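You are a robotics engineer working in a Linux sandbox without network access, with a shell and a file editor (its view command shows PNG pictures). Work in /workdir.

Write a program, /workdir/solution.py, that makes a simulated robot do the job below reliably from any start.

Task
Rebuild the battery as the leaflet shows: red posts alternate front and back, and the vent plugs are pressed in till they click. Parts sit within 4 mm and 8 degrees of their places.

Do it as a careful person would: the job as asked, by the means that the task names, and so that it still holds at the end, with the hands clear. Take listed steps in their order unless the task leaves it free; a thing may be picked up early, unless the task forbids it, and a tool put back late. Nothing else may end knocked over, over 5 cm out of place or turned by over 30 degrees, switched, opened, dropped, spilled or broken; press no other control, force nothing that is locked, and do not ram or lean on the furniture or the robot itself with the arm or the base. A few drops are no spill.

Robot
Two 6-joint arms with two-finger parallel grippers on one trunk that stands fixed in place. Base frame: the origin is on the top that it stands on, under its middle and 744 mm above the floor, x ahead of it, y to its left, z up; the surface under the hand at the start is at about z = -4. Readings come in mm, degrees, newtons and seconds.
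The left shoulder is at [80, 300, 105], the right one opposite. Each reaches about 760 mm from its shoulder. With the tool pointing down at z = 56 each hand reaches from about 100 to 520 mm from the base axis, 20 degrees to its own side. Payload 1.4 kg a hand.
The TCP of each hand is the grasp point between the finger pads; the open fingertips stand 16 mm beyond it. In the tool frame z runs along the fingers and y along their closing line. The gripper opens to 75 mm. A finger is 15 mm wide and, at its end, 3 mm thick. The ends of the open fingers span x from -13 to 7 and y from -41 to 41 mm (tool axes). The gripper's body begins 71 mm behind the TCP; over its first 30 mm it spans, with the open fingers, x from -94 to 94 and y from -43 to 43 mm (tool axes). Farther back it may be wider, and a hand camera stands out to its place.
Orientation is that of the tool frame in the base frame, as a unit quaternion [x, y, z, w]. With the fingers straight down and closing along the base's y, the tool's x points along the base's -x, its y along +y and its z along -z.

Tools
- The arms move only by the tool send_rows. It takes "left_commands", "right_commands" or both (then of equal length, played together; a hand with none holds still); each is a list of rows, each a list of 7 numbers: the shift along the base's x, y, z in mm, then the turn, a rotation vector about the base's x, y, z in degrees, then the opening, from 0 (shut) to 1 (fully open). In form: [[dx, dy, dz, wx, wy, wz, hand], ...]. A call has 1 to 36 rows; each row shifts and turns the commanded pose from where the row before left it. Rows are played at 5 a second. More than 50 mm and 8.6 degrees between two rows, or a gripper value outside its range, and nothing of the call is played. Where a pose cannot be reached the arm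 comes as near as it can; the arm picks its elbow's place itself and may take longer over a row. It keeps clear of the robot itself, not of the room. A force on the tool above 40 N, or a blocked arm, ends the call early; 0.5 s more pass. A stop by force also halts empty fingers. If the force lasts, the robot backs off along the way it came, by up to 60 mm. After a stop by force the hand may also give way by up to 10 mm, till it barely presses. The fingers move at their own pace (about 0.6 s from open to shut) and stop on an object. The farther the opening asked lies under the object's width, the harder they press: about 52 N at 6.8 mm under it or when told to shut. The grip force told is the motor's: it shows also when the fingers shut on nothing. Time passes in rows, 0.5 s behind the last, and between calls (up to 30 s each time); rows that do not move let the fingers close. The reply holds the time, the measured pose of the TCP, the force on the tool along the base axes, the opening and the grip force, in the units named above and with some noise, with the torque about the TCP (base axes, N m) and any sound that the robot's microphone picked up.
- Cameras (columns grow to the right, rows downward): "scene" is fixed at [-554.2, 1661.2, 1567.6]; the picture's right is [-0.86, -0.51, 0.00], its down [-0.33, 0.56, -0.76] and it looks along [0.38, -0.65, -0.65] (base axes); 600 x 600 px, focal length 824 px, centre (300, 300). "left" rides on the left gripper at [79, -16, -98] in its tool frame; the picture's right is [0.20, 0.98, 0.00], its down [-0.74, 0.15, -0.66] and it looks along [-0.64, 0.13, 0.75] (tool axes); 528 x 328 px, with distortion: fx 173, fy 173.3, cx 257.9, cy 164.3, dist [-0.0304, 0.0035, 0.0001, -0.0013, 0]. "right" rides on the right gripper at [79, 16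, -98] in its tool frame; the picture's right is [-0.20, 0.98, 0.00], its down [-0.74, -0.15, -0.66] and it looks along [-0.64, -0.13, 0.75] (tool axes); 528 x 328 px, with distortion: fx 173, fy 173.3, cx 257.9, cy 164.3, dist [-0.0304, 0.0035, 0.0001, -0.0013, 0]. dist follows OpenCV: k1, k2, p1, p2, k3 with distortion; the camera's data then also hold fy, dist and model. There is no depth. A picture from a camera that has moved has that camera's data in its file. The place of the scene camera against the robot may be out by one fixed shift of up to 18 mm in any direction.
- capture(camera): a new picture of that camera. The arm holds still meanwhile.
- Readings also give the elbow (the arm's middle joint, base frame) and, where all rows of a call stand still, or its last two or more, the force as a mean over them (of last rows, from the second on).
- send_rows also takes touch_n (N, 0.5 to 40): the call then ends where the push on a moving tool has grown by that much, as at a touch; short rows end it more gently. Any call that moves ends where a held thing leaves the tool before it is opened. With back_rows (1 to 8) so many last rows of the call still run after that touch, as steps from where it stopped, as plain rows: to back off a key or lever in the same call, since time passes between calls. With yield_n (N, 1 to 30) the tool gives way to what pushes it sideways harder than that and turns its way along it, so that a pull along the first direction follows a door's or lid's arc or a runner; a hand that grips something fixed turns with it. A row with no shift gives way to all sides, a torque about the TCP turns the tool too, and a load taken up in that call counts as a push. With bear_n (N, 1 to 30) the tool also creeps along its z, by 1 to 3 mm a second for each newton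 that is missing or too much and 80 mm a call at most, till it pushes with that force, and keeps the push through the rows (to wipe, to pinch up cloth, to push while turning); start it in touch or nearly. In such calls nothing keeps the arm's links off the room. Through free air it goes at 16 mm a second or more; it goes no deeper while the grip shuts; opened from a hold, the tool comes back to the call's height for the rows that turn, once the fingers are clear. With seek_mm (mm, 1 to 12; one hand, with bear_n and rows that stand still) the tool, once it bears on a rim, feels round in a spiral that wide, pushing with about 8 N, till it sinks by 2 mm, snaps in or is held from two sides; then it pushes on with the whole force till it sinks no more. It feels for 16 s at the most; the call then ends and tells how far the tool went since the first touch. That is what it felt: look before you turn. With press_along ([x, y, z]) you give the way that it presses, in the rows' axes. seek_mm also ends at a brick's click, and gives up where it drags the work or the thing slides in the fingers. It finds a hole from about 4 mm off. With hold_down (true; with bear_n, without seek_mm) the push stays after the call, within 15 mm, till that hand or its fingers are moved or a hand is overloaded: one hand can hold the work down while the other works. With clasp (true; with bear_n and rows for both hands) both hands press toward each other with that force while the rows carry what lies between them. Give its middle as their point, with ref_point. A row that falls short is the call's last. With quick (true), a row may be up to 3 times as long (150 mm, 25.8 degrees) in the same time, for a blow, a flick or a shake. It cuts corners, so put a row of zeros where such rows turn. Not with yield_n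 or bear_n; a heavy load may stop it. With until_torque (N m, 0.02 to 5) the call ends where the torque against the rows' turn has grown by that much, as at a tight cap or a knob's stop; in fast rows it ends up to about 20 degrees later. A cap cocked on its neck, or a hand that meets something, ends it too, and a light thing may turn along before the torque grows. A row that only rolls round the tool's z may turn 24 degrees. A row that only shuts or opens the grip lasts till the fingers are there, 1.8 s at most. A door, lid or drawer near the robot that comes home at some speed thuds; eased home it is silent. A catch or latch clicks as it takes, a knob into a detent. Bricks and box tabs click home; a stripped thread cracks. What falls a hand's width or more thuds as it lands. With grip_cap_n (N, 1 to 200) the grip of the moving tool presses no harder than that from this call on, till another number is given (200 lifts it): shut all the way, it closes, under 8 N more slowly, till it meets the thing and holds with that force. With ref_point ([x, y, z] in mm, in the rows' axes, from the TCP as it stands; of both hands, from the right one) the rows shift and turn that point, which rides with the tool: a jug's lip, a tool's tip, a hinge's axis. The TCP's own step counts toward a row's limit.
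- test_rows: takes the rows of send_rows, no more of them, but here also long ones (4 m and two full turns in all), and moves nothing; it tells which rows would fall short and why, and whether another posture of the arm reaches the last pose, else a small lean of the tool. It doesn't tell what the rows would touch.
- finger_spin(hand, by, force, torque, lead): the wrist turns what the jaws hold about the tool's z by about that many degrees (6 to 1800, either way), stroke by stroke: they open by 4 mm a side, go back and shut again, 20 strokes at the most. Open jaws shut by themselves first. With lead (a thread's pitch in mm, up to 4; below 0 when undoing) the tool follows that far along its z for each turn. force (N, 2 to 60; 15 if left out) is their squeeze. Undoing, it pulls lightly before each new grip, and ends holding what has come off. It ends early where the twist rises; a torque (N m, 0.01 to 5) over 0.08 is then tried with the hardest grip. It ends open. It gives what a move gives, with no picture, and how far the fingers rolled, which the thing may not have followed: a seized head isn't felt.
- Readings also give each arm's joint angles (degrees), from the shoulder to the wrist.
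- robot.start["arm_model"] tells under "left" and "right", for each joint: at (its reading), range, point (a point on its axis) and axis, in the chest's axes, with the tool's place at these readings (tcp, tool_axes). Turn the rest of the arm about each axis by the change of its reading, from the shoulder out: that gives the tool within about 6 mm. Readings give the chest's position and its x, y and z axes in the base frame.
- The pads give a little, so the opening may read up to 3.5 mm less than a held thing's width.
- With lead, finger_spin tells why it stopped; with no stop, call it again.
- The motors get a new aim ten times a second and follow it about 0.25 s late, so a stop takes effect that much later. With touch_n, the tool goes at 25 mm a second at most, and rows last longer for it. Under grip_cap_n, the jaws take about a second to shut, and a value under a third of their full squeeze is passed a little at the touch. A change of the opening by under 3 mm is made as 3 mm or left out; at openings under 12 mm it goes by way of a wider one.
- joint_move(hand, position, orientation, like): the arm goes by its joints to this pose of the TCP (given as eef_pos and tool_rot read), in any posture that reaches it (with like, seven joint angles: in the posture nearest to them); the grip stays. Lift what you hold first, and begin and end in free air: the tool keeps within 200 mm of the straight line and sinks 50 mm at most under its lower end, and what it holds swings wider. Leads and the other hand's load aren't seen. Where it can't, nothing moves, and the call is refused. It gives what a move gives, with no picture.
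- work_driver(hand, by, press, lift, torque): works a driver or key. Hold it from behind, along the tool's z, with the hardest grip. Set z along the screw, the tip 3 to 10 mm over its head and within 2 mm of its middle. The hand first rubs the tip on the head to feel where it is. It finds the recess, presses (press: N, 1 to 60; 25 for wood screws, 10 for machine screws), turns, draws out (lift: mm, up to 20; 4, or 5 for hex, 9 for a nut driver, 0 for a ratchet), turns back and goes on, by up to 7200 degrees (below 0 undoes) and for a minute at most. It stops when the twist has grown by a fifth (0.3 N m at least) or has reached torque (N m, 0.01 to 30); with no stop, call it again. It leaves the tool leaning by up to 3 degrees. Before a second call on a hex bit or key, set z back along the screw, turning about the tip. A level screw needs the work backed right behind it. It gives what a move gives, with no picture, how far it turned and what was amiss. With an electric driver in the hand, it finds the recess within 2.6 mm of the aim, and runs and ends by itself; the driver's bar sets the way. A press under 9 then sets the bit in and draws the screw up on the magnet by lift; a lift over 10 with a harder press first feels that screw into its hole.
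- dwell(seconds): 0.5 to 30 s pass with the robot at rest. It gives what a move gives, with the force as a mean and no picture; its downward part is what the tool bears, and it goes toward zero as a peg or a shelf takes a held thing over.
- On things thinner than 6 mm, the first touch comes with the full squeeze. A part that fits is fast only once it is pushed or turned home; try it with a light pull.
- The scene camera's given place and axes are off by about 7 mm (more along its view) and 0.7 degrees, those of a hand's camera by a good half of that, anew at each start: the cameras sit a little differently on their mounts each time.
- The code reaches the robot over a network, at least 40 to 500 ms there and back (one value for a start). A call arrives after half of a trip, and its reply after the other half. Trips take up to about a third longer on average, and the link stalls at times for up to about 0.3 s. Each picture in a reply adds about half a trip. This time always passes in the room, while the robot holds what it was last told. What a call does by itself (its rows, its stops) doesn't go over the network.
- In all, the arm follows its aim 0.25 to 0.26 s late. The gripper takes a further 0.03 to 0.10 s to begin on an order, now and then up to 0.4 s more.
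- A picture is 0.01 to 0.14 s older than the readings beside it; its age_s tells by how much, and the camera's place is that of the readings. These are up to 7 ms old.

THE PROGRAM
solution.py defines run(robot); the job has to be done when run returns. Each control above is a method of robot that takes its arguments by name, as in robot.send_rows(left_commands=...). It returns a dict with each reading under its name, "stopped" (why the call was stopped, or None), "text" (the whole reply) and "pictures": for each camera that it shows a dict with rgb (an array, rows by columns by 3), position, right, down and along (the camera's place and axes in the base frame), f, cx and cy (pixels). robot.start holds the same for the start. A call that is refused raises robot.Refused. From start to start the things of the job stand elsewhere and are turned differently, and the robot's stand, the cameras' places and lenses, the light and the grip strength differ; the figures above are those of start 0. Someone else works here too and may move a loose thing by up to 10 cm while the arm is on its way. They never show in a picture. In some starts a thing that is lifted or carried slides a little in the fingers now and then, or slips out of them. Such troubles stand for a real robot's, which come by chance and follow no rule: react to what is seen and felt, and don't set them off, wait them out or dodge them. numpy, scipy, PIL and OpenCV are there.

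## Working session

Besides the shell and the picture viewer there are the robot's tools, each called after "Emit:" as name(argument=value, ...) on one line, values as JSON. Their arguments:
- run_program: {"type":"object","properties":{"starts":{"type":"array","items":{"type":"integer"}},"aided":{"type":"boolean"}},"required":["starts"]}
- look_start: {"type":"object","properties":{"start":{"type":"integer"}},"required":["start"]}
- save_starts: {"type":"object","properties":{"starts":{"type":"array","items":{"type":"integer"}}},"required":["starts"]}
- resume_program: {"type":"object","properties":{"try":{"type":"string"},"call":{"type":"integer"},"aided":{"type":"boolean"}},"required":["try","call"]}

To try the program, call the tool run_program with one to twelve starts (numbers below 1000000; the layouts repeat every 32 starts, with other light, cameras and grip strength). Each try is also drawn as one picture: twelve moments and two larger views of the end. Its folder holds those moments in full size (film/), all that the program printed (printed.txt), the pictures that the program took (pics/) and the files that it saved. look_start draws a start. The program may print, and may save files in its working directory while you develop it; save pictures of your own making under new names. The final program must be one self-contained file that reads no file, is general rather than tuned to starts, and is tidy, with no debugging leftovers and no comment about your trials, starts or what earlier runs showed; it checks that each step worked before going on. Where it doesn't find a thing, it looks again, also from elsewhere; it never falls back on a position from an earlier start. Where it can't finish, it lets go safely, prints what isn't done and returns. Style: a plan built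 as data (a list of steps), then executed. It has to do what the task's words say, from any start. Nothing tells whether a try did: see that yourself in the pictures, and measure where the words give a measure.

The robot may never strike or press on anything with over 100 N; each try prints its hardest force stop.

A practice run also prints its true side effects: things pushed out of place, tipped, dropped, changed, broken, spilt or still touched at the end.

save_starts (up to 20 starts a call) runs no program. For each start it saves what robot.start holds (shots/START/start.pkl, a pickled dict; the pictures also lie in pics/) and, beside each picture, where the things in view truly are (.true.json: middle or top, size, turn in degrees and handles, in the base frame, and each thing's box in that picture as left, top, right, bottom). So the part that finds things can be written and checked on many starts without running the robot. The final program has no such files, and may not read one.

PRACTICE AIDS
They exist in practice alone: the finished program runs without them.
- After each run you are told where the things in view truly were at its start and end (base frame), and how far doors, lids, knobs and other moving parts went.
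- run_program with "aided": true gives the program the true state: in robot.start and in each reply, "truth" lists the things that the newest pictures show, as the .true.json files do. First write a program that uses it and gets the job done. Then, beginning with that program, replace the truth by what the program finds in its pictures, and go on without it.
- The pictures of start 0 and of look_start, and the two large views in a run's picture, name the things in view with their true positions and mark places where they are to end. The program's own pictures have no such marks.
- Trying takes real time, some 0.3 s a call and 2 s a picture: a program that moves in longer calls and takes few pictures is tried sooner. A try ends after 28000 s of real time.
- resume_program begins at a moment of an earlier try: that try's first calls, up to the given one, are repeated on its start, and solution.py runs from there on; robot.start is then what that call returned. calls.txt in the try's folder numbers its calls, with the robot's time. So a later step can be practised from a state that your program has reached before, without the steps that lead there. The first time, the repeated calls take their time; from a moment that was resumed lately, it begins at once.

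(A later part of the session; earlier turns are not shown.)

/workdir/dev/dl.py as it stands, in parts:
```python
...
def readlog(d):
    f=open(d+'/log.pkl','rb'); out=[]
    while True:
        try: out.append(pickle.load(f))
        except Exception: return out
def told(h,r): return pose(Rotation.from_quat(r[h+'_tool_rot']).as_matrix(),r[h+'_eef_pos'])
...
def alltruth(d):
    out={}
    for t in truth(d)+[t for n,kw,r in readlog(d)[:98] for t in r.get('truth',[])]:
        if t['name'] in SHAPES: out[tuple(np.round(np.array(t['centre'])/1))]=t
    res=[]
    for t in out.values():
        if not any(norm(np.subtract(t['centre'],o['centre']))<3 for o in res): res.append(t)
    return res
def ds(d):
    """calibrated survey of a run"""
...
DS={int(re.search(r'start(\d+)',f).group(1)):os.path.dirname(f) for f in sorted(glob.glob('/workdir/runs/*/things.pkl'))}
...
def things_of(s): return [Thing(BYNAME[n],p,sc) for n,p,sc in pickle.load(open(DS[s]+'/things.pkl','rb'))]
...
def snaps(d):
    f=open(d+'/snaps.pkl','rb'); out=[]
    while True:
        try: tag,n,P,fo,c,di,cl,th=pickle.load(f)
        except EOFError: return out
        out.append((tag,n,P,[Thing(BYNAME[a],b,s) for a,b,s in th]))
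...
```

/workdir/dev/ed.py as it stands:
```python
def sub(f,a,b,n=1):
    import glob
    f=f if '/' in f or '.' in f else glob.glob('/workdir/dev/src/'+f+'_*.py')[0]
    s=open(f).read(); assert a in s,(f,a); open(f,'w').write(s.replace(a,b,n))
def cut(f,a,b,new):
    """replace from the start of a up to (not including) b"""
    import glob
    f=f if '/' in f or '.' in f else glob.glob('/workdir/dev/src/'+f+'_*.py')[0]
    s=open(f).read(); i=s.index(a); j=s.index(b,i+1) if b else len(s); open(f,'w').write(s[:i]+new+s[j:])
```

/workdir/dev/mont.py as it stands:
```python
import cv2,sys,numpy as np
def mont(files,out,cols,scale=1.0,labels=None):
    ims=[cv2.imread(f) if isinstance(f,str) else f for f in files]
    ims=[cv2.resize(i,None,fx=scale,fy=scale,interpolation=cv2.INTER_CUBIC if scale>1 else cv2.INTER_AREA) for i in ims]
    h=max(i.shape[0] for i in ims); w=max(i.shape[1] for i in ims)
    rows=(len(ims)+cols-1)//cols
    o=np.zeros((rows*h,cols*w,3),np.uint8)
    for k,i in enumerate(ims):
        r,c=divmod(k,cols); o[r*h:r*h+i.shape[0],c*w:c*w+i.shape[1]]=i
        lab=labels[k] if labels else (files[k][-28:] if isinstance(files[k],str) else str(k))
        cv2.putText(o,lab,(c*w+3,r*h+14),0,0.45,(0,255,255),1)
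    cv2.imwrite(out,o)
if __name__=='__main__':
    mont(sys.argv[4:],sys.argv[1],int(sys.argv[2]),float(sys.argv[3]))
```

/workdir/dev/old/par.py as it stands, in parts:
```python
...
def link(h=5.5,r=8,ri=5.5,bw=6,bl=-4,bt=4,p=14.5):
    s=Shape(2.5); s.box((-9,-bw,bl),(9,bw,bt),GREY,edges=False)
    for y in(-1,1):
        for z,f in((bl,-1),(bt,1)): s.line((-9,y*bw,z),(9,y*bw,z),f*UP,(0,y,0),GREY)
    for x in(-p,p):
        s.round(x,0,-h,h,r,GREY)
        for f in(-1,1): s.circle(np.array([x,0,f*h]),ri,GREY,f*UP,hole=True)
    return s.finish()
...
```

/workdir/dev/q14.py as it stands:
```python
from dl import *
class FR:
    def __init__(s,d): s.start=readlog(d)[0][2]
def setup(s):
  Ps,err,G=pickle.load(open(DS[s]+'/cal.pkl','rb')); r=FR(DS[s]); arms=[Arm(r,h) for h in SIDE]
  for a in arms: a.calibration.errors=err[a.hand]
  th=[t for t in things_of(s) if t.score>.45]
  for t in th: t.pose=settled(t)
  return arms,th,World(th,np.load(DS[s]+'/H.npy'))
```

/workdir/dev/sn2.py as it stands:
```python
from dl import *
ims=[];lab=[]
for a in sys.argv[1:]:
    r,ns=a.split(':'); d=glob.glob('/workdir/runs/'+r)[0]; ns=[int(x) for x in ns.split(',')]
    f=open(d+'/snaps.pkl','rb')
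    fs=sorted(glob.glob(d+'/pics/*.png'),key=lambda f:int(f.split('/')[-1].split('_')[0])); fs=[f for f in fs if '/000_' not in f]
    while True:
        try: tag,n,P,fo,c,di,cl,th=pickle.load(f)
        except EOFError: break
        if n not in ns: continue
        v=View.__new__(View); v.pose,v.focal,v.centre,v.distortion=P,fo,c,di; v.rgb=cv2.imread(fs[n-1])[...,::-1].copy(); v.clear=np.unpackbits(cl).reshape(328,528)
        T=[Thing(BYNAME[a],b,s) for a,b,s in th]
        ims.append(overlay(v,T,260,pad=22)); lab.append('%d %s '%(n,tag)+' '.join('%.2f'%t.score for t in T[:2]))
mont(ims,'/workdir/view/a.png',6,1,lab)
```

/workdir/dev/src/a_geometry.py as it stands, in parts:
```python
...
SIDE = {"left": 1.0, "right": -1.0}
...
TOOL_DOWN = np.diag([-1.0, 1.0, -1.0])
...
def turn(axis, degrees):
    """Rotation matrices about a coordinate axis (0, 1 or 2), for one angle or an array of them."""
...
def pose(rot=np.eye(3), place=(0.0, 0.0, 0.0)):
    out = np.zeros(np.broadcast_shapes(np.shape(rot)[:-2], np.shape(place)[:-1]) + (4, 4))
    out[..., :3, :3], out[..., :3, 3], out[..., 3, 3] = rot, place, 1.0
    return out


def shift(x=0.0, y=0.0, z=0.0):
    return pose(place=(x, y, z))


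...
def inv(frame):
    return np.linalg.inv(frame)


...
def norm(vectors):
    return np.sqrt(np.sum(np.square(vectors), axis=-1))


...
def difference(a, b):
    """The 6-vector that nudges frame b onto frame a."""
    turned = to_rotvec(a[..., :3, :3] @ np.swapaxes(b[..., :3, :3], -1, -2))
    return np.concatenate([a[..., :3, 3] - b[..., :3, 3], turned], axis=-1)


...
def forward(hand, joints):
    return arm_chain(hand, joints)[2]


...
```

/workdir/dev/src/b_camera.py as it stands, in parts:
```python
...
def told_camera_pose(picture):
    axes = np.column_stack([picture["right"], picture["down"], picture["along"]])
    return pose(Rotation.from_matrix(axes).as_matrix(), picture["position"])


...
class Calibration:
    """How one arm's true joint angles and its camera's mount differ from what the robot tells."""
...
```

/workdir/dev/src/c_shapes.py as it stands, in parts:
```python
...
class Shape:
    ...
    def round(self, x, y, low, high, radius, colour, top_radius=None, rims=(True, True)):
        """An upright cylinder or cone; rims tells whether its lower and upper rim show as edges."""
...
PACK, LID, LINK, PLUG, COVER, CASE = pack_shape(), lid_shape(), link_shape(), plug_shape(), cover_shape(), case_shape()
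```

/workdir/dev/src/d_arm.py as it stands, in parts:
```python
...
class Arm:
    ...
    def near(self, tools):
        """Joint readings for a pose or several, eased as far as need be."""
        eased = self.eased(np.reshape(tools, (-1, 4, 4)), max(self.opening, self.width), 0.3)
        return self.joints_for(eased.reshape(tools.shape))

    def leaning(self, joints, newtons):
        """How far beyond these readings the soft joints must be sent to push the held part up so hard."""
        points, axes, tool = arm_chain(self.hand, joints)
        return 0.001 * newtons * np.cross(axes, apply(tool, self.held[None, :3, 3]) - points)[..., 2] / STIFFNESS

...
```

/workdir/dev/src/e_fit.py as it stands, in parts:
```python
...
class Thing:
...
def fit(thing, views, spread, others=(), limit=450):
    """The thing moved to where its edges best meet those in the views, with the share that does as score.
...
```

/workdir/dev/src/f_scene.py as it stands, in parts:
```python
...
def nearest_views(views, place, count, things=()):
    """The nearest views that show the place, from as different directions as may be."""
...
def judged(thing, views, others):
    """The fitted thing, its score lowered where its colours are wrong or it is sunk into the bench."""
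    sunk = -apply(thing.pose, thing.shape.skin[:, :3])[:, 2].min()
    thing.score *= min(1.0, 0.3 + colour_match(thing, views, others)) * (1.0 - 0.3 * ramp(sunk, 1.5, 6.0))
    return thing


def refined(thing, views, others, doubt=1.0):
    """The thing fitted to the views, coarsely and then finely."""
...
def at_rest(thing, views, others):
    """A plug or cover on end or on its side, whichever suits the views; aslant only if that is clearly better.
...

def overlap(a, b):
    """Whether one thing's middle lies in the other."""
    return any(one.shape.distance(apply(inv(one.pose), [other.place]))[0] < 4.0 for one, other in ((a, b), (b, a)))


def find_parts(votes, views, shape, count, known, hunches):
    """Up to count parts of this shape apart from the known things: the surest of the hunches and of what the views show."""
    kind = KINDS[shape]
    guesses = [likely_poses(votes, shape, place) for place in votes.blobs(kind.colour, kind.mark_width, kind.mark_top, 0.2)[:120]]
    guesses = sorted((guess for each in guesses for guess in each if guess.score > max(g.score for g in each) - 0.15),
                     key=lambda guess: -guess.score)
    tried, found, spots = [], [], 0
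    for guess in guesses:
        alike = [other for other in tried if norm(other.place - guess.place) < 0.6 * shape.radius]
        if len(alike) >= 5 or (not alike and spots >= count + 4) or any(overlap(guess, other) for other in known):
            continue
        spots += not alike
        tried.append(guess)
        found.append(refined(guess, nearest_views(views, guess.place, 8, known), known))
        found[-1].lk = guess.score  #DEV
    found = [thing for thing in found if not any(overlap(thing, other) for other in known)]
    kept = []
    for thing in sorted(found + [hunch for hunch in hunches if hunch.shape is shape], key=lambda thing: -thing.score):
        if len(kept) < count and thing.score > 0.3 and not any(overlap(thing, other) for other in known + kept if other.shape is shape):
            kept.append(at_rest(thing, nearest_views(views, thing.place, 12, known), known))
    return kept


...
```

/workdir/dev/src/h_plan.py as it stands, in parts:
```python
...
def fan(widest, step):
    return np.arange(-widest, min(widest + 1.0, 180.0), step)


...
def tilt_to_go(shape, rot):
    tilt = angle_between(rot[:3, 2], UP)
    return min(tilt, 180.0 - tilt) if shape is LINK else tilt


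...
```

View /workdir/view/a.png

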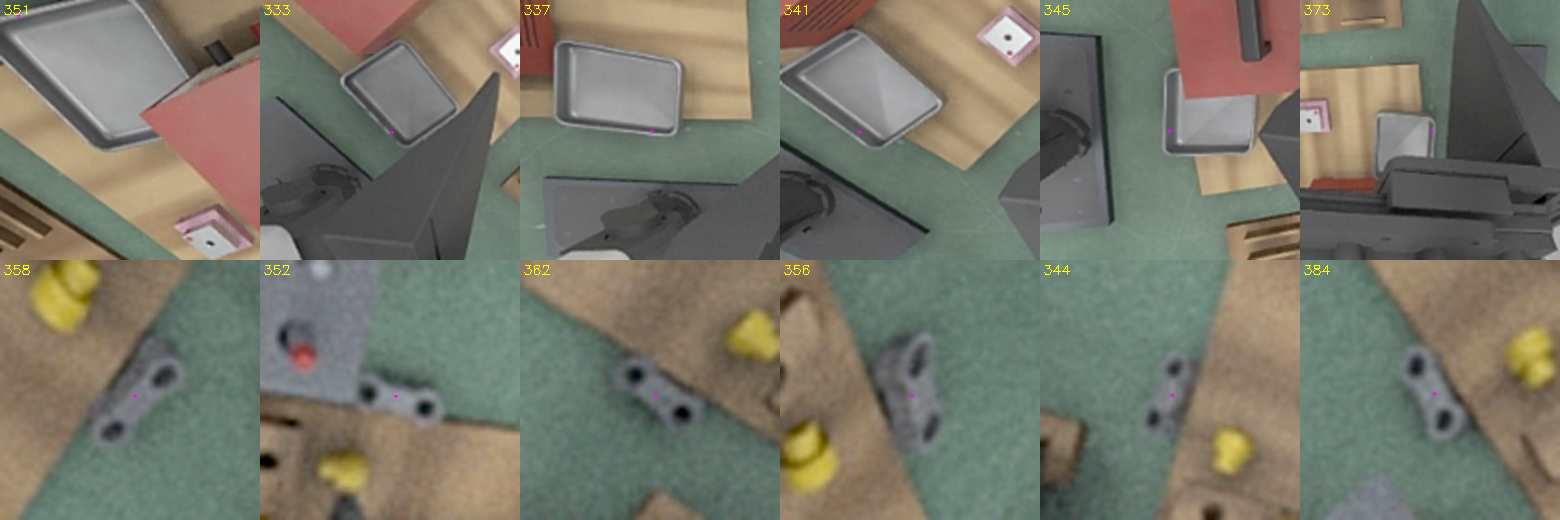

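```bash
cd /workdir/dev; cat > q55.py <<'E'
from dl import *
for s in map(int,sys.argv[1:]):
    vs,cal,G=ds(s); th=[t for t in things_of(s) if t.shape is not LINK and (t.score>.5 or t.shape is CASE)]
    tr=[t for t in alltruth(DS[s]) if t['name']=='lead link']; o=[]
    for t in tr:
        f=Thing(LINK,inv(G)@pose(turn(2,t['yaw']),t['centre'])); w=nearest_views(vs,f.place,12,th); f=refined(f,w[:8],th)
        R=[judged(fit(Thing(LINK,f.pose@pose(turn(0,a))),w,[1.5,1.5,1.5,4,4,3],th),w,th) for a in (0,20,-20)]
        o.append('T%d '%min(t['tilt'],180-t['tilt'])+' '.join('%.2f/%d'%(r.score,tilt_to_go(LINK,r.pose)) for r in R))
    print(s,' | '.join(o),flush=True)
E
(python3 q55.py 25 0 1 3 5 7 10 > /tmp/a.txt 2>&1 &  python3 q55.py 13 15 17 20 23 27 31 > /tmp/b.txt 2>&1; wait); cat /tmp/a.txt /tmp/b.txt
```

```text
25 T0 0.73/0 0.69/11 0.70/12 | T0 0.68/1 0.66/17 0.64/12 | T0 0.69/1 0.68/13 0.66/12 | T26 0.59/7 0.53/16 0.62/21 | T0 0.69/2 0.69/15 0.64/12
0 T0 0.70/2 0.69/15 0.67/14 | T0 0.71/1 0.69/10 0.70/15 | T0 0.73/2 0.72/12 0.70/12 | T0 0.72/0 0.69/13 0.68/15 | T0 0.71/2 0.65/14 0.69/11
1 T0 0.75/2 0.73/16 0.72/13 | T0 0.79/0 0.77/12 0.77/12 | T0 0.77/0 0.75/14 0.75/11 | T0 0.76/1 0.72/13 0.73/12 | T14 0.78/10 0.76/18 0.74/12
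3 T0 0.77/0 0.74/12 0.75/10 | T0 0.72/1 0.69/13 0.68/15 | T0 0.71/1 0.67/15 0.70/14 | T0 0.70/3 0.66/16 0.66/12 | T0 0.73/2 0.70/11 0.67/14
5 T0 0.79/1 0.76/9 0.76/12 | T0 0.75/0 0.72/12 0.73/13 | T0 0.75/0 0.72/11 0.73/12 | T11 0.77/9 0.74/14 0.75/15 | T0 0.78/0 0.77/14 0.77/12
7 T0 0.72/1 0.70/11 0.65/14 | T0 0.72/1 0.69/14 0.71/14 | T0 0.76/1 0.74/12 0.73/10 | T0 0.73/2 0.71/15 0.70/9 | T0 0.74/5 0.69/17 0.70/10
10 T0 0.78/0 0.77/13 0.76/12 | T0 0.73/0 0.70/13 0.72/12 | T0 0.78/0 0.76/12 0.76/11 | T9 0.74/6 0.72/14 0.72/13 | T0 0.74/1 0.72/12 0.73/12
13 T13 0.71/8 0.70/18 0.68/14 | T0 0.73/1 0.71/14 0.67/12 | T14 0.69/4 0.68/16 0.66/11 | T0 0.69/1 0.67/14 0.67/11 | T0 0.76/1 0.74/11 0.75/16
15 T10 0.74/8 0.72/14 0.70/12 | T0 0.75/1 0.72/14 0.72/11 | T0 0.77/0 0.75/9 0.75/13 | T0 0.81/0 0.79/9 0.79/10 | T12 0.77/9 0.76/16 0.72/9
17 T5 0.40/0 0.40/19 0.38/19 | T0 0.73/1 0.71/11 0.73/10 | T0 0.71/2 0.69/15 0.69/14 | T0 0.71/5 0.68/18 0.68/12 | T0 0.73/0 0.71/13 0.70/11
20 T0 0.73/1 0.70/16 0.70/11 | T0 0.75/0 0.70/14 0.73/12 | T0 0.71/1 0.69/16 0.69/12 | T90 0.52/2 0.50/15 0.52/15 | T0 0.72/0 0.69/15 0.69/13
23 T0 0.73/1 0.70/14 0.69/15 | T0 0.67/2 0.68/16 0.66/12 | T0 0.72/0 0.71/13 0.70/12 | T0 0.74/1 0.70/14 0.72/14 | T18 0.67/4 0.69/18 0.62/10
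27 T0 0.80/0 0.78/9 0.78/11 | T12 0.75/9 0.71/11 0.73/16 | T0 0.80/1 0.77/13 0.77/9 | T0 0.79/2 0.76/13 0.77/9 | T0 0.82/0 0.80/8 0.79/9
31 T0 0.70/3 0.68/11 0.69/18 | T0 0.71/2 0.68/12 0.68/18 | T0 0.70/1 0.64/14 0.67/17 | T0 0.69/2 0.67/14 0.65/16 | T0 0.69/2 0.65/15 0.66/15
```

```bash
cd /workdir/dev; python3 - <<'E'
from ed import *
sub('f','''def overlap(a, b):''','''def rolled(link, views, others):
    """The link as it was fitted, or rolled as if it leant on an edge, whichever suits the views."""
    fits = [refined(Thing(LINK, link.pose @ pose(turn(0, roll))), views, others) for roll in fan(23, 23)]
    return max(fits, key=lambda each: each.score)


def overlap(a, b):''')
sub('f',"kept.append(at_rest(thing, nearest_views(views, thing.place, 12, known), known))","kept.append((rolled if shape is LINK else at_rest)(thing, nearest_views(views, thing.place, 12, known), known))")
E
sed -n '/DONE vent plug of cell 4/,$p' /workdir/runs/028_start23/trace.txt | grep -v "press\|recheck\| base" | cut -c1-150 | head -75; python3 sn2.py 028_start23:380,382,383,384,399,414,415,430,431,438,453,454 028_start26:111,126,141,162,163,164
```

```text
848/379 t1472 DONE vent plug of cell 4
848/379 t1472 == vent plug of cell 5 right [320.8 -91.0   8.4] w17 tilt 0>0 0.83 relay part 90>90
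851/380 t1486  look 0.83 [-2.5  0.4 -0.4  0.4 -0.0 -0.9] 
852/380 t1490    settle [ 0.0  3.4 -0.4  0.4 -0.5 -0.0] [ 0.4 -0.1  0.1 -0.7 -0.1 -0.5]
853/380 t1492    settle [ 0.5  0.0  0.3  0.1 -0.2  0.1] [-0.0 -0.1  0.0 -0.1 -0.0  0.1]
854/380 t1495  at grasp [ 1.1  1.9  1.3  0.3  0.0 -0.2]
855/380 t1497  at grasp [ 0.5  1.2 -1.3 -0.0  0.1  0.0]
856/380 t1498  width 16.80 [ 0.4  1.4 -1.3  0.1 -0.0  0.1] 50.90
859/380 t1506    settle [ 1.1  0.4 -1.2 -0.1  0.4  0.0] [-0.3  0.4 -0.4  0.2  0.3  0.3]
860/381 t1506  held 0.91 [-0.5  0.3  0.6 -0.0  2.0  0.3]  16.80
862/381 t1510  put down [-0.4 -0.3  3.0  0.1 -0.5  0.2] 
865/382 t1513  look 0.80 [ 1.2 -2.1  1.7 -0.8 -1.4  0.7] 
865/382 t1513 == vent plug of cell 5 left [171.2  97.9  10.5] w17 tilt 29>59 15.32 SEAT part 89>0
868/383 t1531  look 0.65 [  3.0  -2.4  -2.2 -12.9 -21.7  -2.7] 
868/383 t1531 == vent plug of cell 5 left [174.3  95.5   8.3] w17 tilt 27>37 7.42 SEAT part 64>0
870/384 t1534  look 0.83 [ 0.2 -0.1  1.1 13.0 21.2  1.2] 
871/384 t1538    settle [-2.5 -3.1  0.4  0.1  0.1 -0.1] [-0.6  0.2 -0.3  0.2 -0.4  0.4]
872/384 t1541    settle [ 0.1 -1.1  0.4 -0.1 -0.0  0.1] [-0.1  0.1 -0.3  0.1 -0.1  0.1]
873/384 t1544  at grasp [ 0.8 -2.6 13.7 -0.8 -0.8  0.9]
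873/384 t1544 MISHAP the fingers don't get round it
904/398 t1602   found plug [172.5  98.1  10.0] 90.26 0.69 
904/398 t1602 == vent plug of cell 5 left [393.2 200.2   9.5] w17 tilt 14>14 2.02 relay part 90>90
908/399 t1630  look 0.46 [ 1.5 -6.5 -1.5 25.8 -1.8 -4.7] T[-1.7  5.6  1.0] t90/64
908/399 t1630 MISHAP it is not where it was
939/413 t1686   found plug [393.2 200.2   9.0] 90.01 0.68 T[-0.0 -0.9 -0.0] t90/90
939/413 t1686 == vent plug of cell 5 right [172.5  98.1  10.0] w17 tilt 30>59 21.81 SEAT part 90>0
942/414 t1705  look 0.64 [ -4.0   2.4  -2.1 -13.1 -22.0   7.0] 
942/414 t1705 == vent plug of cell 5 left [168.4 100.4   7.9] w17 tilt 26>37 16.88 SEAT part 64>0
945/415 t1718  look 0.85 [ 5.5 -4.8  1.4 12.3 21.9 -3.6] 
946/415 t1722    settle [-2.4 -2.6 -1.1  0.1  0.1  0.2] [-0.5  0.2 -0.0 -0.2 -0.4  0.5]
947/415 t1725    settle [-0.5 -0.7  0.6 -0.2 -0.2  0.2] [-0.1 -0.3  0.2 -0.2 -0.2  0.3]
948/415 t1729  at grasp [ 1.0 -2.2 13.7 -0.7 -1.0  0.7]
948/415 t1729 MISHAP the fingers don't get round it
979/429 t1785   found plug [172.8  98.2  10.2] 90.36 0.69 
979/429 t1785 == vent plug of cell 5 right [172.8  98.2  10.2] w17 tilt 30>59 27.81 SEAT part 90>0
982/430 t1808  look 0.63 [ -1.8   1.4  -2.4 -12.6 -21.6   6.1] 
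982/430 t1808 == vent plug of cell 5 right [170.9  99.7   7.8] w17 tilt 27>37 16.27 relay part 64>0
984/431 t1813  look 0.67 [-1.7 -0.1 -1.3  0.0  0.1  1.0] 
985/431 t1816    settle [-1.8  2.3 -2.4 -0.3 -0.3  0.7] [ 0.6  0.7 -0.8  0.2 -0.4  0.1]
986/431 t1819    settle [ 0.0  0.8 -0.3 -0.3 -0.0  0.1] [ 0.1  0.3 -0.6  0.4 -0.2 -0.1]
987/431 t1822  at grasp [ 0.4 -0.1  2.0  0.4 -0.2  0.0]
988/431 t1824  at grasp [ 0.4  0.3  2.0  0.2 -0.1 -0.3]
989/431 t1825  width 16.80 [ 0.3  0.3  1.9  0.3  0.0 -0.3] 51.20
992/431 t1834    settle [ 0.2  2.1  1.2  0.3 -0.6 -0.1] [ 0.2  0.1 -0.3 -0.3 -0.6  0.1]
993/432 t1834  held 0.68 [-1.4  0.5 -1.5 -0.4  8.7 -1.1]  16.80
995/432 t1839    settle [ 0.4  0.7  3.5  0.7 -0.6 -0.2] [ 0.2 -0.6  0.7 -1.0 -0.6  0.0]
996/433 t1839  held 0.65 [ 0.5  0.1 -0.7  0.2  0.9 -0.7]  16.80
998/433 t1843  put down [-0.3  1.7  6.8  0.4  0.4  0.3] 
1000/433 t1847 == vent plug of cell 5 left [230.0 260.0  10.5] w17 tilt 7>7 3.83 SEAT part 0>0
1003/434 t1862  look 0.90 [  -0.5   -8.8   -1.8   -1.2   -1.2 -149.9] 
1003/434 t1862 == vent plug of cell 5 left [229.5 251.2   8.7] w17 tilt 7>7 3.83 SEAT part 0>0
1005/435 t1871  look 0.82 [-1.3  2.1 -1.1 -0.4 -0.8  0.2] 
1006/435 t1874    settle [-1.8 -0.6  0.6  0.5 -0.9  0.4] [-1.0 -1.4  0.6  0.1  0.6  1.4]
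1007/435 t1876    settle [-1.2 -0.9  0.3  0.2  0.1 -0.2] [-0.5 -0.1 -0.0  0.3  0.1  0.4]
1008/435 t1879    settle [ 0.6 -1.5  1.0 -0.2 -0.1 -0.0] [-0.3  0.1 -0.3  0.1 -0.2  0.3]
1009/435 t1882  at grasp [ 1.9  0.0  0.8  0.2 -0.2 -0.1]
1010/435 t1884  at grasp [-0.3  0.3 -0.1  0.1 -0.1 -0.2]
1011/435 t1885  width 16.40 [-0.3  0.2 -0.1  0.1 -0.1 -0.2] 51.00
1014/435 t1894    settle [ 2.3  3.2 -2.0 -0.6 -0.2 -0.2] [ 0.9  0.3  0.2 -0.6 -0.7 -1.0]
1015/435 t1897    settle [ 1.4  1.0 -1.2 -0.2 -0.0  0.0] [ 0.3  0.2  0.0 -0.3 -0.3 -0.3]
1016/436 t1897  held 0.75 [ 0.2  2.0  1.2  1.6 -2.0 -0.5]  16.40
1017/436 t1900    settle [-0.1  0.1 -1.9  0.1  0.3  0.1] [-0.0  0.2  0.2 -0.1  0.1  0.1]
1018/436 t1902    settle [-0.1  1.1 -0.7 -0.2 -0.1  0.2] [ 0.3 -0.2  0.4 -0.3 -0.2 -0.1]
1019/436 t1905    settle [ 0.7  1.1  0.3 -0.2 -0.2  0.1] [ 0.3 -0.1  0.0 -0.2 -0.2 -0.1]
1020/436 t1908  lowered -1.00 [-1.2  0.5  7.0  0.1 -0.9  0.1]
1020/436 t1908  caught [0.0 0.0] [-1.2  0.5  6.0] [-2.0  0.1]
1021/436 t1910    settle [ 0.7 -0.3  0.3 -0.3  0.1  0.0] [ 0.1  0.3 -0.4  0.2 -0.3 -0.0]
1022/437 t1910  held 0.73 [-0.1  0.1  0.1  0.2 -0.1 -0.1]  16.40
1023/437 t1913    settle [-0.1 -0.3  0.1 -0.0 -0.1 -0.1] [-0.0 -0.1  0.1 -0.1 -0.0 -0.0]
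1024/437 t1916  lowered -1.00 [-0.7  1.2 -0.1  0.2  0.2 -0.1]
1027/437 t1920 TEXT heard: snap
1030/437 t1925 DONE vent plug of cell 5
1030/437 t1925 == vent plug of cell 6 left [393.2 200.2   9.0] w17 tilt 14>14 13.02 relay part 90>90
1032/438 t1931  look 0.44 [ 1.2 -7.0 -0.1  0.6  0.0 -6.9] T[-1.2  6.1  0.1] t90/89
1032/438 t1931 MISHAP it is not where it was
```

View /workdir/view/a.png

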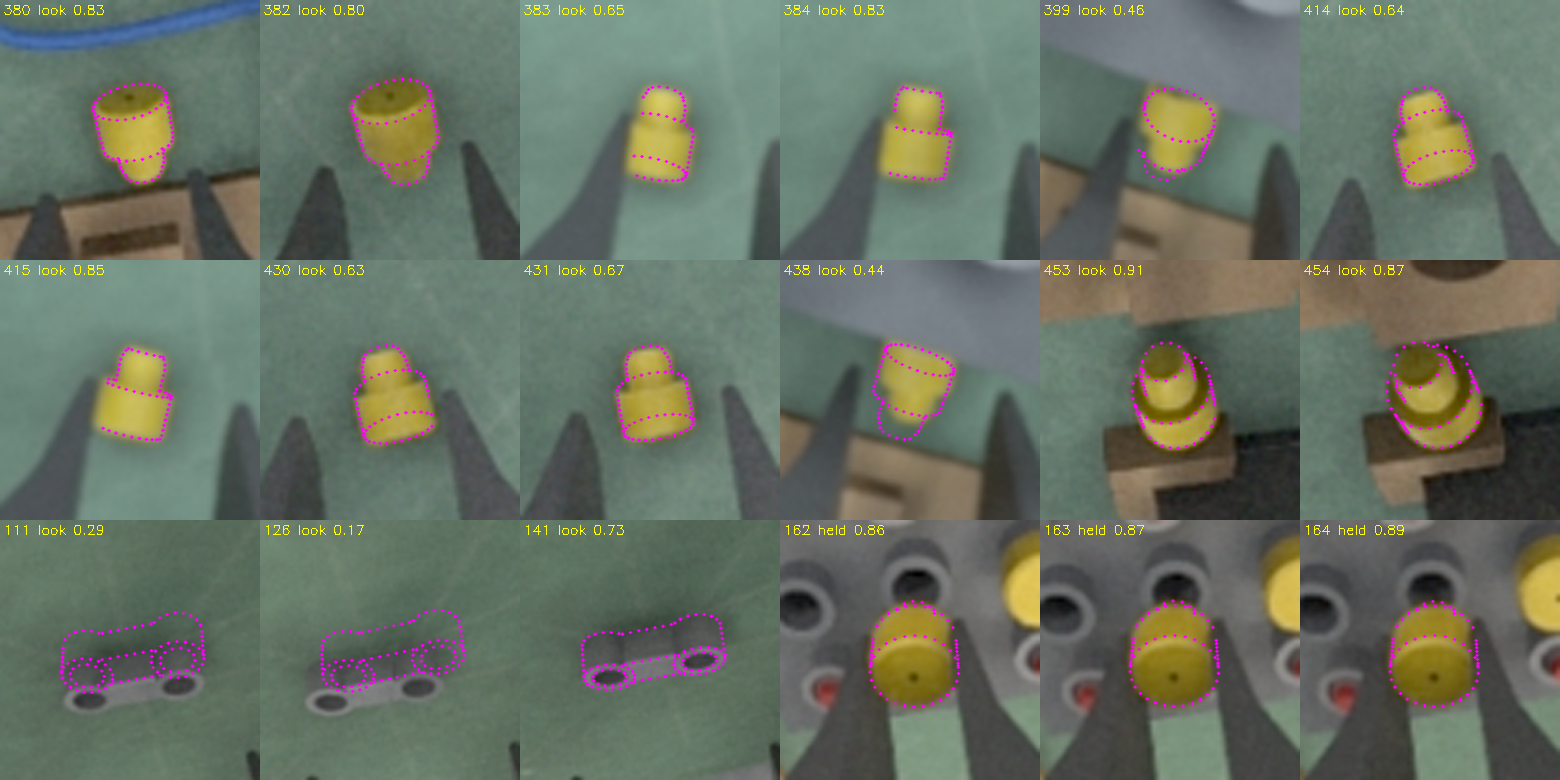

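```bash
cd /workdir/dev; cat > q56.py <<'E'
from dl import *
for d in sorted(glob.glob('/workdir/runs/02[78]_start*')):
    L=readlog(d); st=L[0][2]; cal={h:Calibration(h,st) for h in SIDE}; last=dict(st); n=0; S={k:(tag,t[0].score) for tag,k,P,t in snaps(d)}; o=[]; allm=[]
    for name,kw,r in L[1:]:
        if name!='capture': last.update(r); lk=kw; continue
        n+=1; h=kw['camera']; p=r['pictures'][h]; dd=difference(told_camera_pose(p)@inv(cal[h].told_mount),told(h,last)); m=norm(dd[:3])
        if n in S: allm.append(m)
        if m>1.0 or (d.endswith('28_start26') and n in(111,126,141)): o.append('%d %s %.1fmm %.1fdeg age %s'%(n,'%s %.2f'%S[n] if n in S else 'surv',m,norm(dd[3:]),p.get('age_s')))
    print(d[14:],np.percentile(allm,[50,90]).round(2),o[:8])
E
python3 q56.py; sed -n '/DONE link of cells 4/,/DONE link of cells 5/p' /workdir/runs/028_start26/trace.txt | cut -c1-150;  sed -n '/DONE vent plug of cell 4/,/DONE vent plug of cell 5/p' /workdir/runs/028_start26/trace.txt | grep -v "settle\|lowered"| cut -c1-150 | head -70
```

```text
027_start1 [0.37 0.62] ['61 surv 1.0mm 0.4deg age 0.05', '71 held 0.58 1.1mm 0.1deg age 0.056', '108 held 0.73 1.4mm 0.1deg age 0.025', '136 surv 1.0mm 0.2deg age 0.044', '144 surv 1.2mm 0.1deg age 0.027', '214 surv 1.2mm 0.2deg age 0.054']
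027_start11 [0.34 0.56] ['4 surv 1.2mm 0.3deg age 0.037', '24 surv 1.4mm 0.3deg age 0.041', '40 surv 1.1mm 0.1deg age 0.025', '41 surv 1.2mm 0.2deg age 0.025']
027_start16 [0.47 0.71] ['91 look 0.77 1.2mm 0.1deg age 0.028', '92 held 0.58 1.0mm 0.1deg age 0.019', '130 held 0.92 1.6mm 0.2deg age 0.032']
027_start22 [0.24 0.48] []
027_start3 [0.42 0.64] []
027_start7 [0.42 0.68] ['5 surv 1.5mm 0.4deg age 0.041', '153 surv 1.5mm 0.4deg age 0.05', '181 look 0.77 1.6mm 0.1deg age 0.044', '277 surv 1.0mm 0.2deg age 0.025']
028_start21 [0.31 0.58] ['86 held 0.64 1.2mm 0.2deg age 0.052', '128 look 0.84 2.5mm 0.2deg age 0.033', '204 surv 1.4mm 0.2deg age 0.022']
028_start23 [0.36 0.67] ['268 surv 1.0mm 0.1deg age 0.031', '293 after 0.77 1.4mm 0.1deg age 0.036', '372 held 0.79 1.0mm 0.1deg age 0.039', '432 held 0.68 2.3mm 0.2deg age 0.044', '449 surv 1.5mm 0.4deg age 0.053', '450 surv 1.6mm 0.3deg age 0.037']
028_start24 [0.35 0.62] ['102 look 0.81 1.5mm 0.2deg age 0.022']
028_start25 [0.46 0.77] ['68 after 0.62 1.1mm 0.1deg age 0.033', '258 after 0.62 1.3mm 0.1deg age 0.044', '427 surv 1.2mm 0.4deg age 0.039', '435 surv 1.1mm 0.2deg age 0.027']
028_start26 [0.35 0.6 ] ['82 held 0.63 1.1mm 0.1deg age 0.035', '111 look 0.29 0.4mm 0.1deg age 0.055', '126 look 0.17 0.1mm 0.1deg age 0.051', '141 look 0.73 0.2mm 0.1deg age 0.036']
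028_start27 [0.33 0.53] []
328/110 t572 DONE link of cells 4 and 5
328/110 t572 == link of cells 5 and 6 right [ 629.6 -520.8    4.5] w45 tilt 29>29 12.66 SEAT part 0>0
330/111 t577  look 0.29 [ 0.4 -3.0 -0.2  1.3 -6.8  1.8] T[-0.2  1.9  1.3] t0/6
330/111 t577 MISHAP it is not where it was
360/125 t618   recheck link [ 629.6 -520.8    4.5] 0.66
360/125 t618   found link [ 629.2 -518.9    5.2] 0.22 0.66 T[ 0.7 -3.0  0.4] t0/0
360/125 t618 == link of cells 5 and 6 right [ 629.2 -518.9    5.2] w45 tilt 30>29 22.77 SEAT part 0>0
363/126 t631  look 0.17 [ 2.0 -4.3  0.9 -0.9 -2.5  1.3] T[-1.3  1.2 -0.5] t0/2
363/126 t631 MISHAP it is not where it was
393/140 t672   recheck link [ 629.2 -518.9    5.2] 0.66
393/140 t672   found link [ 629.5 -518.8    4.9] 0.01 0.66 T[ 0.4 -3.1  0.6] t0/0
393/140 t672 == link of cells 5 and 6 right [ 629.5 -518.8    4.9] w45 tilt 40>39 33.78 SEAT part 0>0
396/141 t684  look 0.73 [-0.0 -3.1 -0.9  0.1 -1.9  0.3] T[0.4 0.1 1.6] t0/1
397/141 t687    settle [-0.1 -0.1 -3.2  0.1  0.4 -0.4] [ 0.1  0.5 -0.3  0.3 -0.4 -0.3]
398/141 t689    settle [ 0.2  0.4 -0.1  0.0 -0.0 -0.0] [ 0.0 -0.0  0.1 -0.1 -0.0 -0.1]
399/141 t692  at grasp [-0.4 -1.5  0.2  0.0  0.2 -0.1]
400/141 t693  at grasp [ 0.9  1.0 -1.5  0.2  0.0  0.1]
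401/141 t695  width 43.70 [ 1.0  0.9 -1.3  0.2  0.0  0.1] 60.20
404/141 t703    settle [ 1.5  0.1  4.8 -0.0 -0.9 -0.1] [ 0.1 -0.4 -0.4 -0.1 -0.1 -0.1]
405/141 t705    settle [ 0.1  1.1  1.3  0.1 -0.2  0.1] [ 0.2 -0.1 -0.1  0.1  0.0 -0.1]
406/142 t705  held 0.73 [-0.3  1.4 -0.1  0.3 -0.6  0.8] T[ 0.8 -0.5  0.9] t0/0 43.70
406/142 t705  base 0.78 [-0.7  2.3 -1.3  0.1  0.2  0.3]
407/142 t708    settle [-0.4  1.9  0.0 -0.0  0.1  0.3] [ 0.4  0.0 -0.1  0.2 -0.1 -0.1]
408/142 t710    settle [ 0.5  0.1  1.5 -0.0  0.1  0.0] [ 0.0  0.2 -0.5  0.4 -0.0 -0.0]
409/142 t712    settle [-0.1  0.3 -0.1 -0.0 -0.3  0.0] [ 0.1 -0.2  0.3 -0.3 -0.0 -0.0]
410/142 t715  lowered -1.00 [-0.6 -0.1  1.3  0.1 -0.1 -0.1]
413/143 t718  base 0.79 [-0.7  1.3 -1.1  0.1  0.2  0.1]
413/143 t718  after 0.69 [ 0.2  0.8 -0.6 -0.1  0.0  0.0] T[-0.1  2.8  0.1] t0/0 False
413/143 t718 DONE link of cells 5 and 6
504/152 t890 DONE vent plug of cell 4
504/152 t890 == vent plug of cell 5 right [ 415.2 -564.2   18.2] w17 tilt 0>0 1.56 SEAT part 0>0
506/153 t897  look 0.92 [-0.3 -2.7 -2.1 -0.2  0.8 -0.0] 
509/153 t904  at grasp [ 0.7  0.2  2.2 -0.5 -0.0  0.2]
510/153 t906  at grasp [ 0.5 -1.6  0.4 -0.4 -0.1  0.2]
511/153 t907  width 16.40 [-0.1 -0.2  0.4 -0.0  0.1  0.3] 59.80
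515/154 t916  held 0.87 [ 0.4  0.3 -0.7  1.0 -0.6  0.0]  16.40
515/154 t916  base 0.74 [ 0.8  2.4 -0.7  0.0  0.0  0.3]
520/154 t927    press 6.00 [ 1.0 -0.3 -0.2 -0.0 -0.3  0.0] [2.7, 0.4, 7.1] False
521/154 t928    press 12.00 [ 0.8 -0.7 -1.1 -0.1 -0.2  0.0] [-0.9, 0.8, 9.0] False
522/154 t930    press 18.00 [ 1.0  0.1 -2.5 -0.2 -0.2  0.2] [0.3, 0.2, 13.0] False
523/154 t931    press 24.00 [ 1.4 -0.8 -2.9 -0.2  0.0 -0.1] [2.4, -0.3, 19.8] False
524/154 t932    press 30.00 [ 0.9 -0.4 -4.0 -0.3 -0.4 -0.1] [-2.0, -0.1, 21.5] False
525/154 t933    press 36.00 [-0.0 -0.9 -5.6 -0.3 -0.1 -0.2] [1.2, -0.1, 26.8] False
526/154 t934  caught [0.0 0.0] [ 0.7 -0.2 -1.9] [0.0 0.0]
528/155 t937  held 0.89 [ 0.1  0.1 -0.3 -0.0 -0.5 -0.0]  16.40
528/155 t937  base 0.71 [ 0.6  1.9 -0.6  0.1  0.2  0.2]
531/155 t944  caught [-1.3  0.6] [-1.0  0.9  7.0] [-0.9  0.1]
533/156 t946  held 0.86 [ 0.1 -0.0 -0.0 -0.1  0.1 -0.0]  16.40
533/156 t946  base 0.72 [ 0.6  1.4 -0.4  0.0  0.2  0.1]
536/156 t953    press 6.00 [ 0.8  1.0 -0.0 -0.1 -0.1 -0.0] [-0.8, -0.9, 4.7] False
537/156 t954    press 12.00 [ 0.9  0.2 -0.7  0.0 -0.1 -0.1] [0.0, 0.7, 9.1] False
538/156 t955    press 18.00 [ 1.0  0.4 -2.4  0.0 -0.1 -0.2] [-1.1, 1.3, 14.1] False
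539/156 t956    press 24.00 [ 1.2  0.5 -2.9 -0.1  0.1 -0.2] [1.7, 0.5, 19.1] False
540/156 t958    press 30.00 [ 1.1  0.4 -3.7  0.0 -0.0 -0.1] [0.9, 0.9, 23.7] False
541/156 t959    press 36.00 [-0.1  0.6 -5.4 -0.1  0.1 -0.4] [2.2, 1.3, 29.6] False
542/156 t960  caught [ 0.2 -1.7] [ 0.3 -0.9 -1.5] [-0.9  0.1]
545/157 t965  held 0.87 [ 0.1  0.0 -0.1 -0.1  0.0 -0.0]  16.40
545/157 t965  base 0.72 [ 0.6  0.5 -0.3  0.1  0.3  0.2]
548/157 t972  caught [1.5 1.5] [1.9 2.5 6.9] [-0.9  0.1]
550/158 t974  held 0.87 [ 0.0  0.1 -0.1 -0.1 -0.0 -0.0]  16.40
550/158 t974  base 0.73 [ 0.8  1.6 -0.5  0.1  0.2  0.3]
554/158 t984  caught [ 2.8 -0.7] [ 1.7 -1.0  7.1] [-0.8  0.1]
556/159 t986  held 0.89 [0.1 0.0 0.1 0.0 0.2 0.0]  16.40
556/159 t986  base 0.73 [ 0.9  0.9 -0.3  0.0  0.3  0.2]
558/159 t992  caught [3.4 0.6] [ 2.5 -0.1  6.4] [-1.2  0.1]
560/160 t994  held 0.87 [-0.0 -0.0 -0.1 -0.1 -0.1 -0.0]  16.40
560/160 t994  base 0.73 [ 0.6  1.4 -0.6  0.0  0.2  0.3]
565/160 t1005    press 6.00 [ 1.1  0.7  0.3 -0.0 -0.4 -0.1] [1.6, 0.9, 6.4] False
566/160 t1006    press 12.00 [ 1.1 -0.2 -0.6  0.1 -0.4 -0.1] [-0.3, 0.9, 9.3] False
567/160 t1007    press 18.00 [ 1.3  0.6 -1.9  0.2 -0.4 -0.1] [2.2, 0.5, 14.0] False
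568/160 t1008    press 24.00 [ 1.4  0.9 -2.7  0.1 -0.5 -0.3] [1.2, 0.3, 18.3] False
569/160 t1010    press 30.00 [ 1.4  0.1 -3.2  0.1 -0.6 -0.3] [2.6, 1.8, 23.1] False
570/160 t1011    press 36.00 [ 0.2  0.4 -5.1  0.1 -0.3 -0.4] [0.3, 0.6, 27.0] False
571/160 t1012  caught [-1.0 -1.4] [-0.8 -1.0 -1.2] [-1.2  0.1]
573/161 t1014  held 0.89 [ 0.0  0.1 -0.2  0.1 -0.5 -0.0] T[ -8.8  54.7 -20.1] t0/0 16.40
573/161 t1014  base 0.71 [ 0.6  0.7 -0.3  0.1  0.2  0.1]
576/161 t1022  caught [0.3 1.8] [-0.1  1.9  6.9] [-0.9  0.1]
578/162 t1024  held 0.86 [ 0.1 -0.0 -0.0 -0.0  0.3  0.0]  16.40
578/162 t1024  base 0.72 [ 0.5  0.7 -0.4  0.1  0.3  0.1]
582/162 t1034  caught [ 1.5 -2.6] [ 0.7 -2.2  7.1] [-0.8  0.1]
584/163 t1036  held 0.87 [-0.0 -0.0  0.1 -0.1  0.2 -0.0] T[ -7.6  56.3 -18.6] t0/0 16.40
584/163 t1036  base 0.72 [ 0.2  1.3 -0.5  0.1  0.3  0.2]
588/163 t1046  caught [3.7 1.2] [2.6 0.9 6.8] [-0.9  0.1]
590/164 t1048  held 0.89 [-0.1 -0.0  0.1  0.0 -0.4 -0.0] T[ -8.1  56.1 -19.2] t0/0 16.40
590/164 t1048  base 0.71 [ 0.7  0.3 -0.3  0.1  0.2  0.0]
593/164 t1055  caught [ 3.5 -2.0] [ 3.0 -2.3  7.1] [-0.8  0.1]
595/165 t1058  held 0.89 [ 0.1 -0.0 -0.1 -0.1  0.0 -0.0]  16.40
595/165 t1058  base 0.73 [ 0.7  0.7 -0.2  0.0  0.2  0.1]
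599/165 t1067  caught [-0.8 -3.0] [-2.1 -2.8  6.9] [-0.9  0.1]
599/165 t1067 MISHAP it doesn't go in
603/166 t1076  held 0.90 [-0.3 -0.1  0.1  0.5 -0.8  0.0]  16.40
605/166 t1080  put down [ 1.0  3.7 -0.2 -0.0  0.9  0.1] 
636/180 t1125   recheck plug [ 210.0 -520.0   10.5] 0.79
636/180 t1125   recheck cover [ 261.3 -595.7   10.5] 0.88
636/180 t1125   found plug [ 210.4 -514.2   10.8] 0.24 0.81 
636/180 t1125 == vent plug of cell 5 right [ 422.8 -660.9    9.7] w17 tilt 15>15 2.92 SEAT part 0>0
639/181 t1136  look 0.80 [ 0.3 -0.8 -0.5  0.3 -0.4 -0.0] 
643/181 t1146  at grasp [-0.7  0.5 -1.5  0.1  0.2 -0.0]
644/181 t1148  at grasp [ 0.0 -0.5  1.0  0.1  0.0 -0.0]
```

```bash
cd /workdir/dev; grep -B1 -A1 "heard: snap" /workdir/runs/028_start26/trace.txt | grep press | cut -c1-120; for d in /workdir/runs/02[5-8]_start*; do echo $(basename $d) $(grep "press.*True" $d/trace.txt | sed -E 's/.*press ([0-9]+)\.[0-9]+ .*, ([-0-9.]+)\] True/\1:\2/' | tr '\n' ' ') "| noclick36:" $(grep -c "press 36.00.*False" $d/trace.txt); done; cat > q57.py <<'E'
from q14 import *
arms,th,W=setup(26); a=arms[1]; a.held=shift(z=10)
for p in ([340,-250,110],[300,-50,110],[420,-400,110],[270,-300,110],[450,-100,110]):
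  for yaw in (0,90,180):
    j=a.near(pose(turn(2,yaw)@TOOL_DOWN,p)); lag=difference(*forward(a.hand,[j+a.leaning(j,1.),j])); print(p,yaw,j.round(),norm(lag[:3]).round(2),norm(lag[3:]).round(2),a.leaning(j,45.).round(1))
E
python3 q57.py
```

```text
436/146 t767    press 16.74 [-1.2  1.4 -2.8  0.5  0.6  0.1] [-0.4, 0.1, 12.4] False
437/146 t768    press 22.33 [-0.9  1.5 -4.2  0.5  0.8 -0.1] [2.4, 2.3, 18.5] True
459/148 t810    press 18.00 [-0.0 -0.1 -0.6 -0.2 -0.3  0.1] [2.4, 0.9, 15.8] False
460/148 t811    press 24.00 [ 0.4 -0.3 -2.4 -0.3 -0.4  0.1] [-1.2, -0.1, 17.4] True
479/150 t848    press 12.00 [ 0.5 -0.1  0.2 -0.1 -0.1  0.1] [1.9, 0.3, 10.7] False
480/150 t849    press 18.00 [ 0.6 -0.5 -1.8 -0.2 -0.3  0.0] [0.0, -0.4, 13.2] True
500/152 t886    press 12.00 [ 0.3  0.2 -0.2 -0.4 -0.2  0.0] [0.2, -0.3, 10.9] False
501/152 t887    press 18.00 [ 0.4  0.1 -1.4 -0.4 -0.2  0.0] [0.7, 1.3, 14.5] True
656/182 t1173    press 11.94 [ 0.2 -1.8 -1.2 -0.6 -0.1 -0.2] [-0.6, 0.8, 10.3] False
657/182 t1175    press 17.90 [-0.0 -0.9 -2.9 -0.6 -0.1 -0.0] [-0.7, 1.2, 13.3] True
676/184 t1212    press 12.00 [ 0.2 -0.1 -0.1  0.4 -0.0  0.1] [1.2, 1.2, 11.3] False
677/184 t1213    press 18.00 [ 0.7  0.1 -1.6  0.4 -0.0 -0.0] [-2.3, 0.7, 12.6] True
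025_start0 18:15.5 18:14.4 18:14.6 18:14.6 18:14.2 18:14.6 | noclick36: 0
025_start12 18:13.9 18:14.2 18:15.2 18:13.3 | noclick36: 1
025_start13 12:10.7 18:13.3 18:14.0 18:14.7 18:13.4 24:20.2 | noclick36: 0
025_start14 18:14.0 18:13.8 18:13.9 18:16.6 18:13.2 12:10.0 | noclick36: 0
025_start18 18:16.2 18:15.2 18:14.9 18:15.9 18:15.0 18:14.2 | noclick36: 0
025_start7 | noclick36: 0
026_start12 18:17.0 18:14.2 24:17.9 18:11.9 24:17.9 24:18.2 | noclick36: 0
026_start17 18:15.5 12:9.1 12:9.9 18:13.8 18:11.7 18:12.9 | noclick36: 0
026_start19 18:15.2 18:16.0 18:13.8 18:14.5 18:14.0 18:13.0 | noclick36: 0
026_start20 24:18.1 18:14.7 18:15.1 18:15.5 18:14.3 18:13.5 | noclick36: 0
026_start22 12:11.3 18:13.3 18:14.8 18:14.8 18:14.1 | noclick36: 0
026_start5 18:14.7 18:13.1 18:15.1 18:12.6 12:10.1 36:29.1 24:18.5 | noclick36: 0
027_start1 17:12.3 18:16.4 12:10.7 18:12.1 24:18.2 18:13.9 | noclick36: 0
027_start11 18:14.7 18:14.7 24:18.9 18:12.5 18:13.4 18:14.1 | noclick36: 0
027_start16 18:15.8 18:13.8 18:14.3 18:15.0 24:18.7 18:14.7 | noclick36: 0
027_start22 18:14.1 18:16.4 18:14.3 18:13.6 18:14.8 19:17.2 | noclick36: 0
027_start3 18:15.3 18:13.1 18:12.9 18:14.8 18:11.9 19:16.6 | noclick36: 0
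027_start7 18:14.6 18:14.7 18:13.5 18:13.0 18:14.3 30:24.6 | noclick36: 15
028_start21 22:17.8 16:9.8 22:18.8 18:16.1 18:16.0 18:16.0 | noclick36: 0
028_start23 20:15.2 18:15.9 18:14.5 18:13.0 18:14.6 19:15.2 | noclick36: 0
028_start24 17:14.8 18:15.0 18:15.2 12:11.0 18:15.4 18:14.4 | noclick36: 0
028_start25 | noclick36: 0
028_start26 22:18.5 24:17.4 18:13.2 18:14.5 17:13.3 18:12.6 | noclick36: 3
028_start27 18:16.2 18:14.5 18:16.2 24:21.4 18:16.6 12:12.0 | noclick36: 0
[340, -250, 110] 0 [  9.   9.  99.  69.  -0. -11.] 1.39 0.15 [ 0.  -6.6 -7.2  7.5  1.8 -0. ]
[340, -250, 110] 90 [ 20.   2. 106.  68.  -0.  69.] 1.93 0.4 [  0.   -6.5  -8.1   0.2 -11.1   0.7]
[340, -250, 110] 180 [ 13. -10. 117.  69.  -0. 165.] 3.24 0.71 [  0.   -6.6  -9.9 -15.2  -3.2   0.1]
[300, -50, 110] 0 [ 43.  21.  83.  72.   0. -45.] 2.0 0.32 [ 0.  -8.3 -7.6  4.   8.4 -0.6]
[300, -50, 110] 90 [53. 21. 82. 73.  0. 36.] 1.89 0.28 [ 0.  -8.3 -7.5  4.9 -6.4  0.4]
[300, -50, 110] 180 [ 54.   8.  99.  69.   0. 124.] 3.16 0.67 [  0.   -8.2  -9.4 -11.1  -9.2   0.7]
[420, -400, 110] 0 [-14.  29.  71.  76.  -1.  13.] 1.94 0.21 [-0.  -8.8 -7.2  7.2 -3.4  0.4]
[420, -400, 110] 90 [-9. 17. 89. 71. -1. 97.] 2.85 0.58 [ -0.   -8.7  -8.8  -5.6 -12.3   0.7]
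[420, -400, 110] 180 [ -18.   10.   97.   69.   -1. -164.] 3.64 0.76 [ -0.   -8.9 -10.  -15.3   2.4  -0.4]
[270, -300, 110] 0 [  0.  -7. 115.  69.  -1.  -2.] 1.05 0.09 [-0.  -4.7 -7.2  7.7 -0.2  0.1]
[270, -300, 110] 90 [ 13. -16. 122.  71.  -0.  76.] 1.77 0.4 [  0.   -4.6  -8.2  -1.  -11.6   0.7]
[270, -300, 110] 180 [  0. -27. 129.  75.  -1. 178.] 2.98 0.67 [ -0.   -4.7 -10.  -15.5  -1.   -0.1]
[450, -100, 110] 0 [ 26.  47.  42.  86.  -0. -27.] 2.44 0.32 [  0.  -10.5  -7.3   4.4   5.3  -0.5]
[450, -100, 110] 90 [33. 42. 50. 84.  0. 55.] 2.63 0.41 [  0.  -10.4  -7.7   2.4  -9.5   0.6]
[450, -100, 110] 180 [ 31.  25.  77.  74.   0. 147.] 3.87 0.77 [  0.  -10.5  -9.8 -14.   -6.3   0.4]
```

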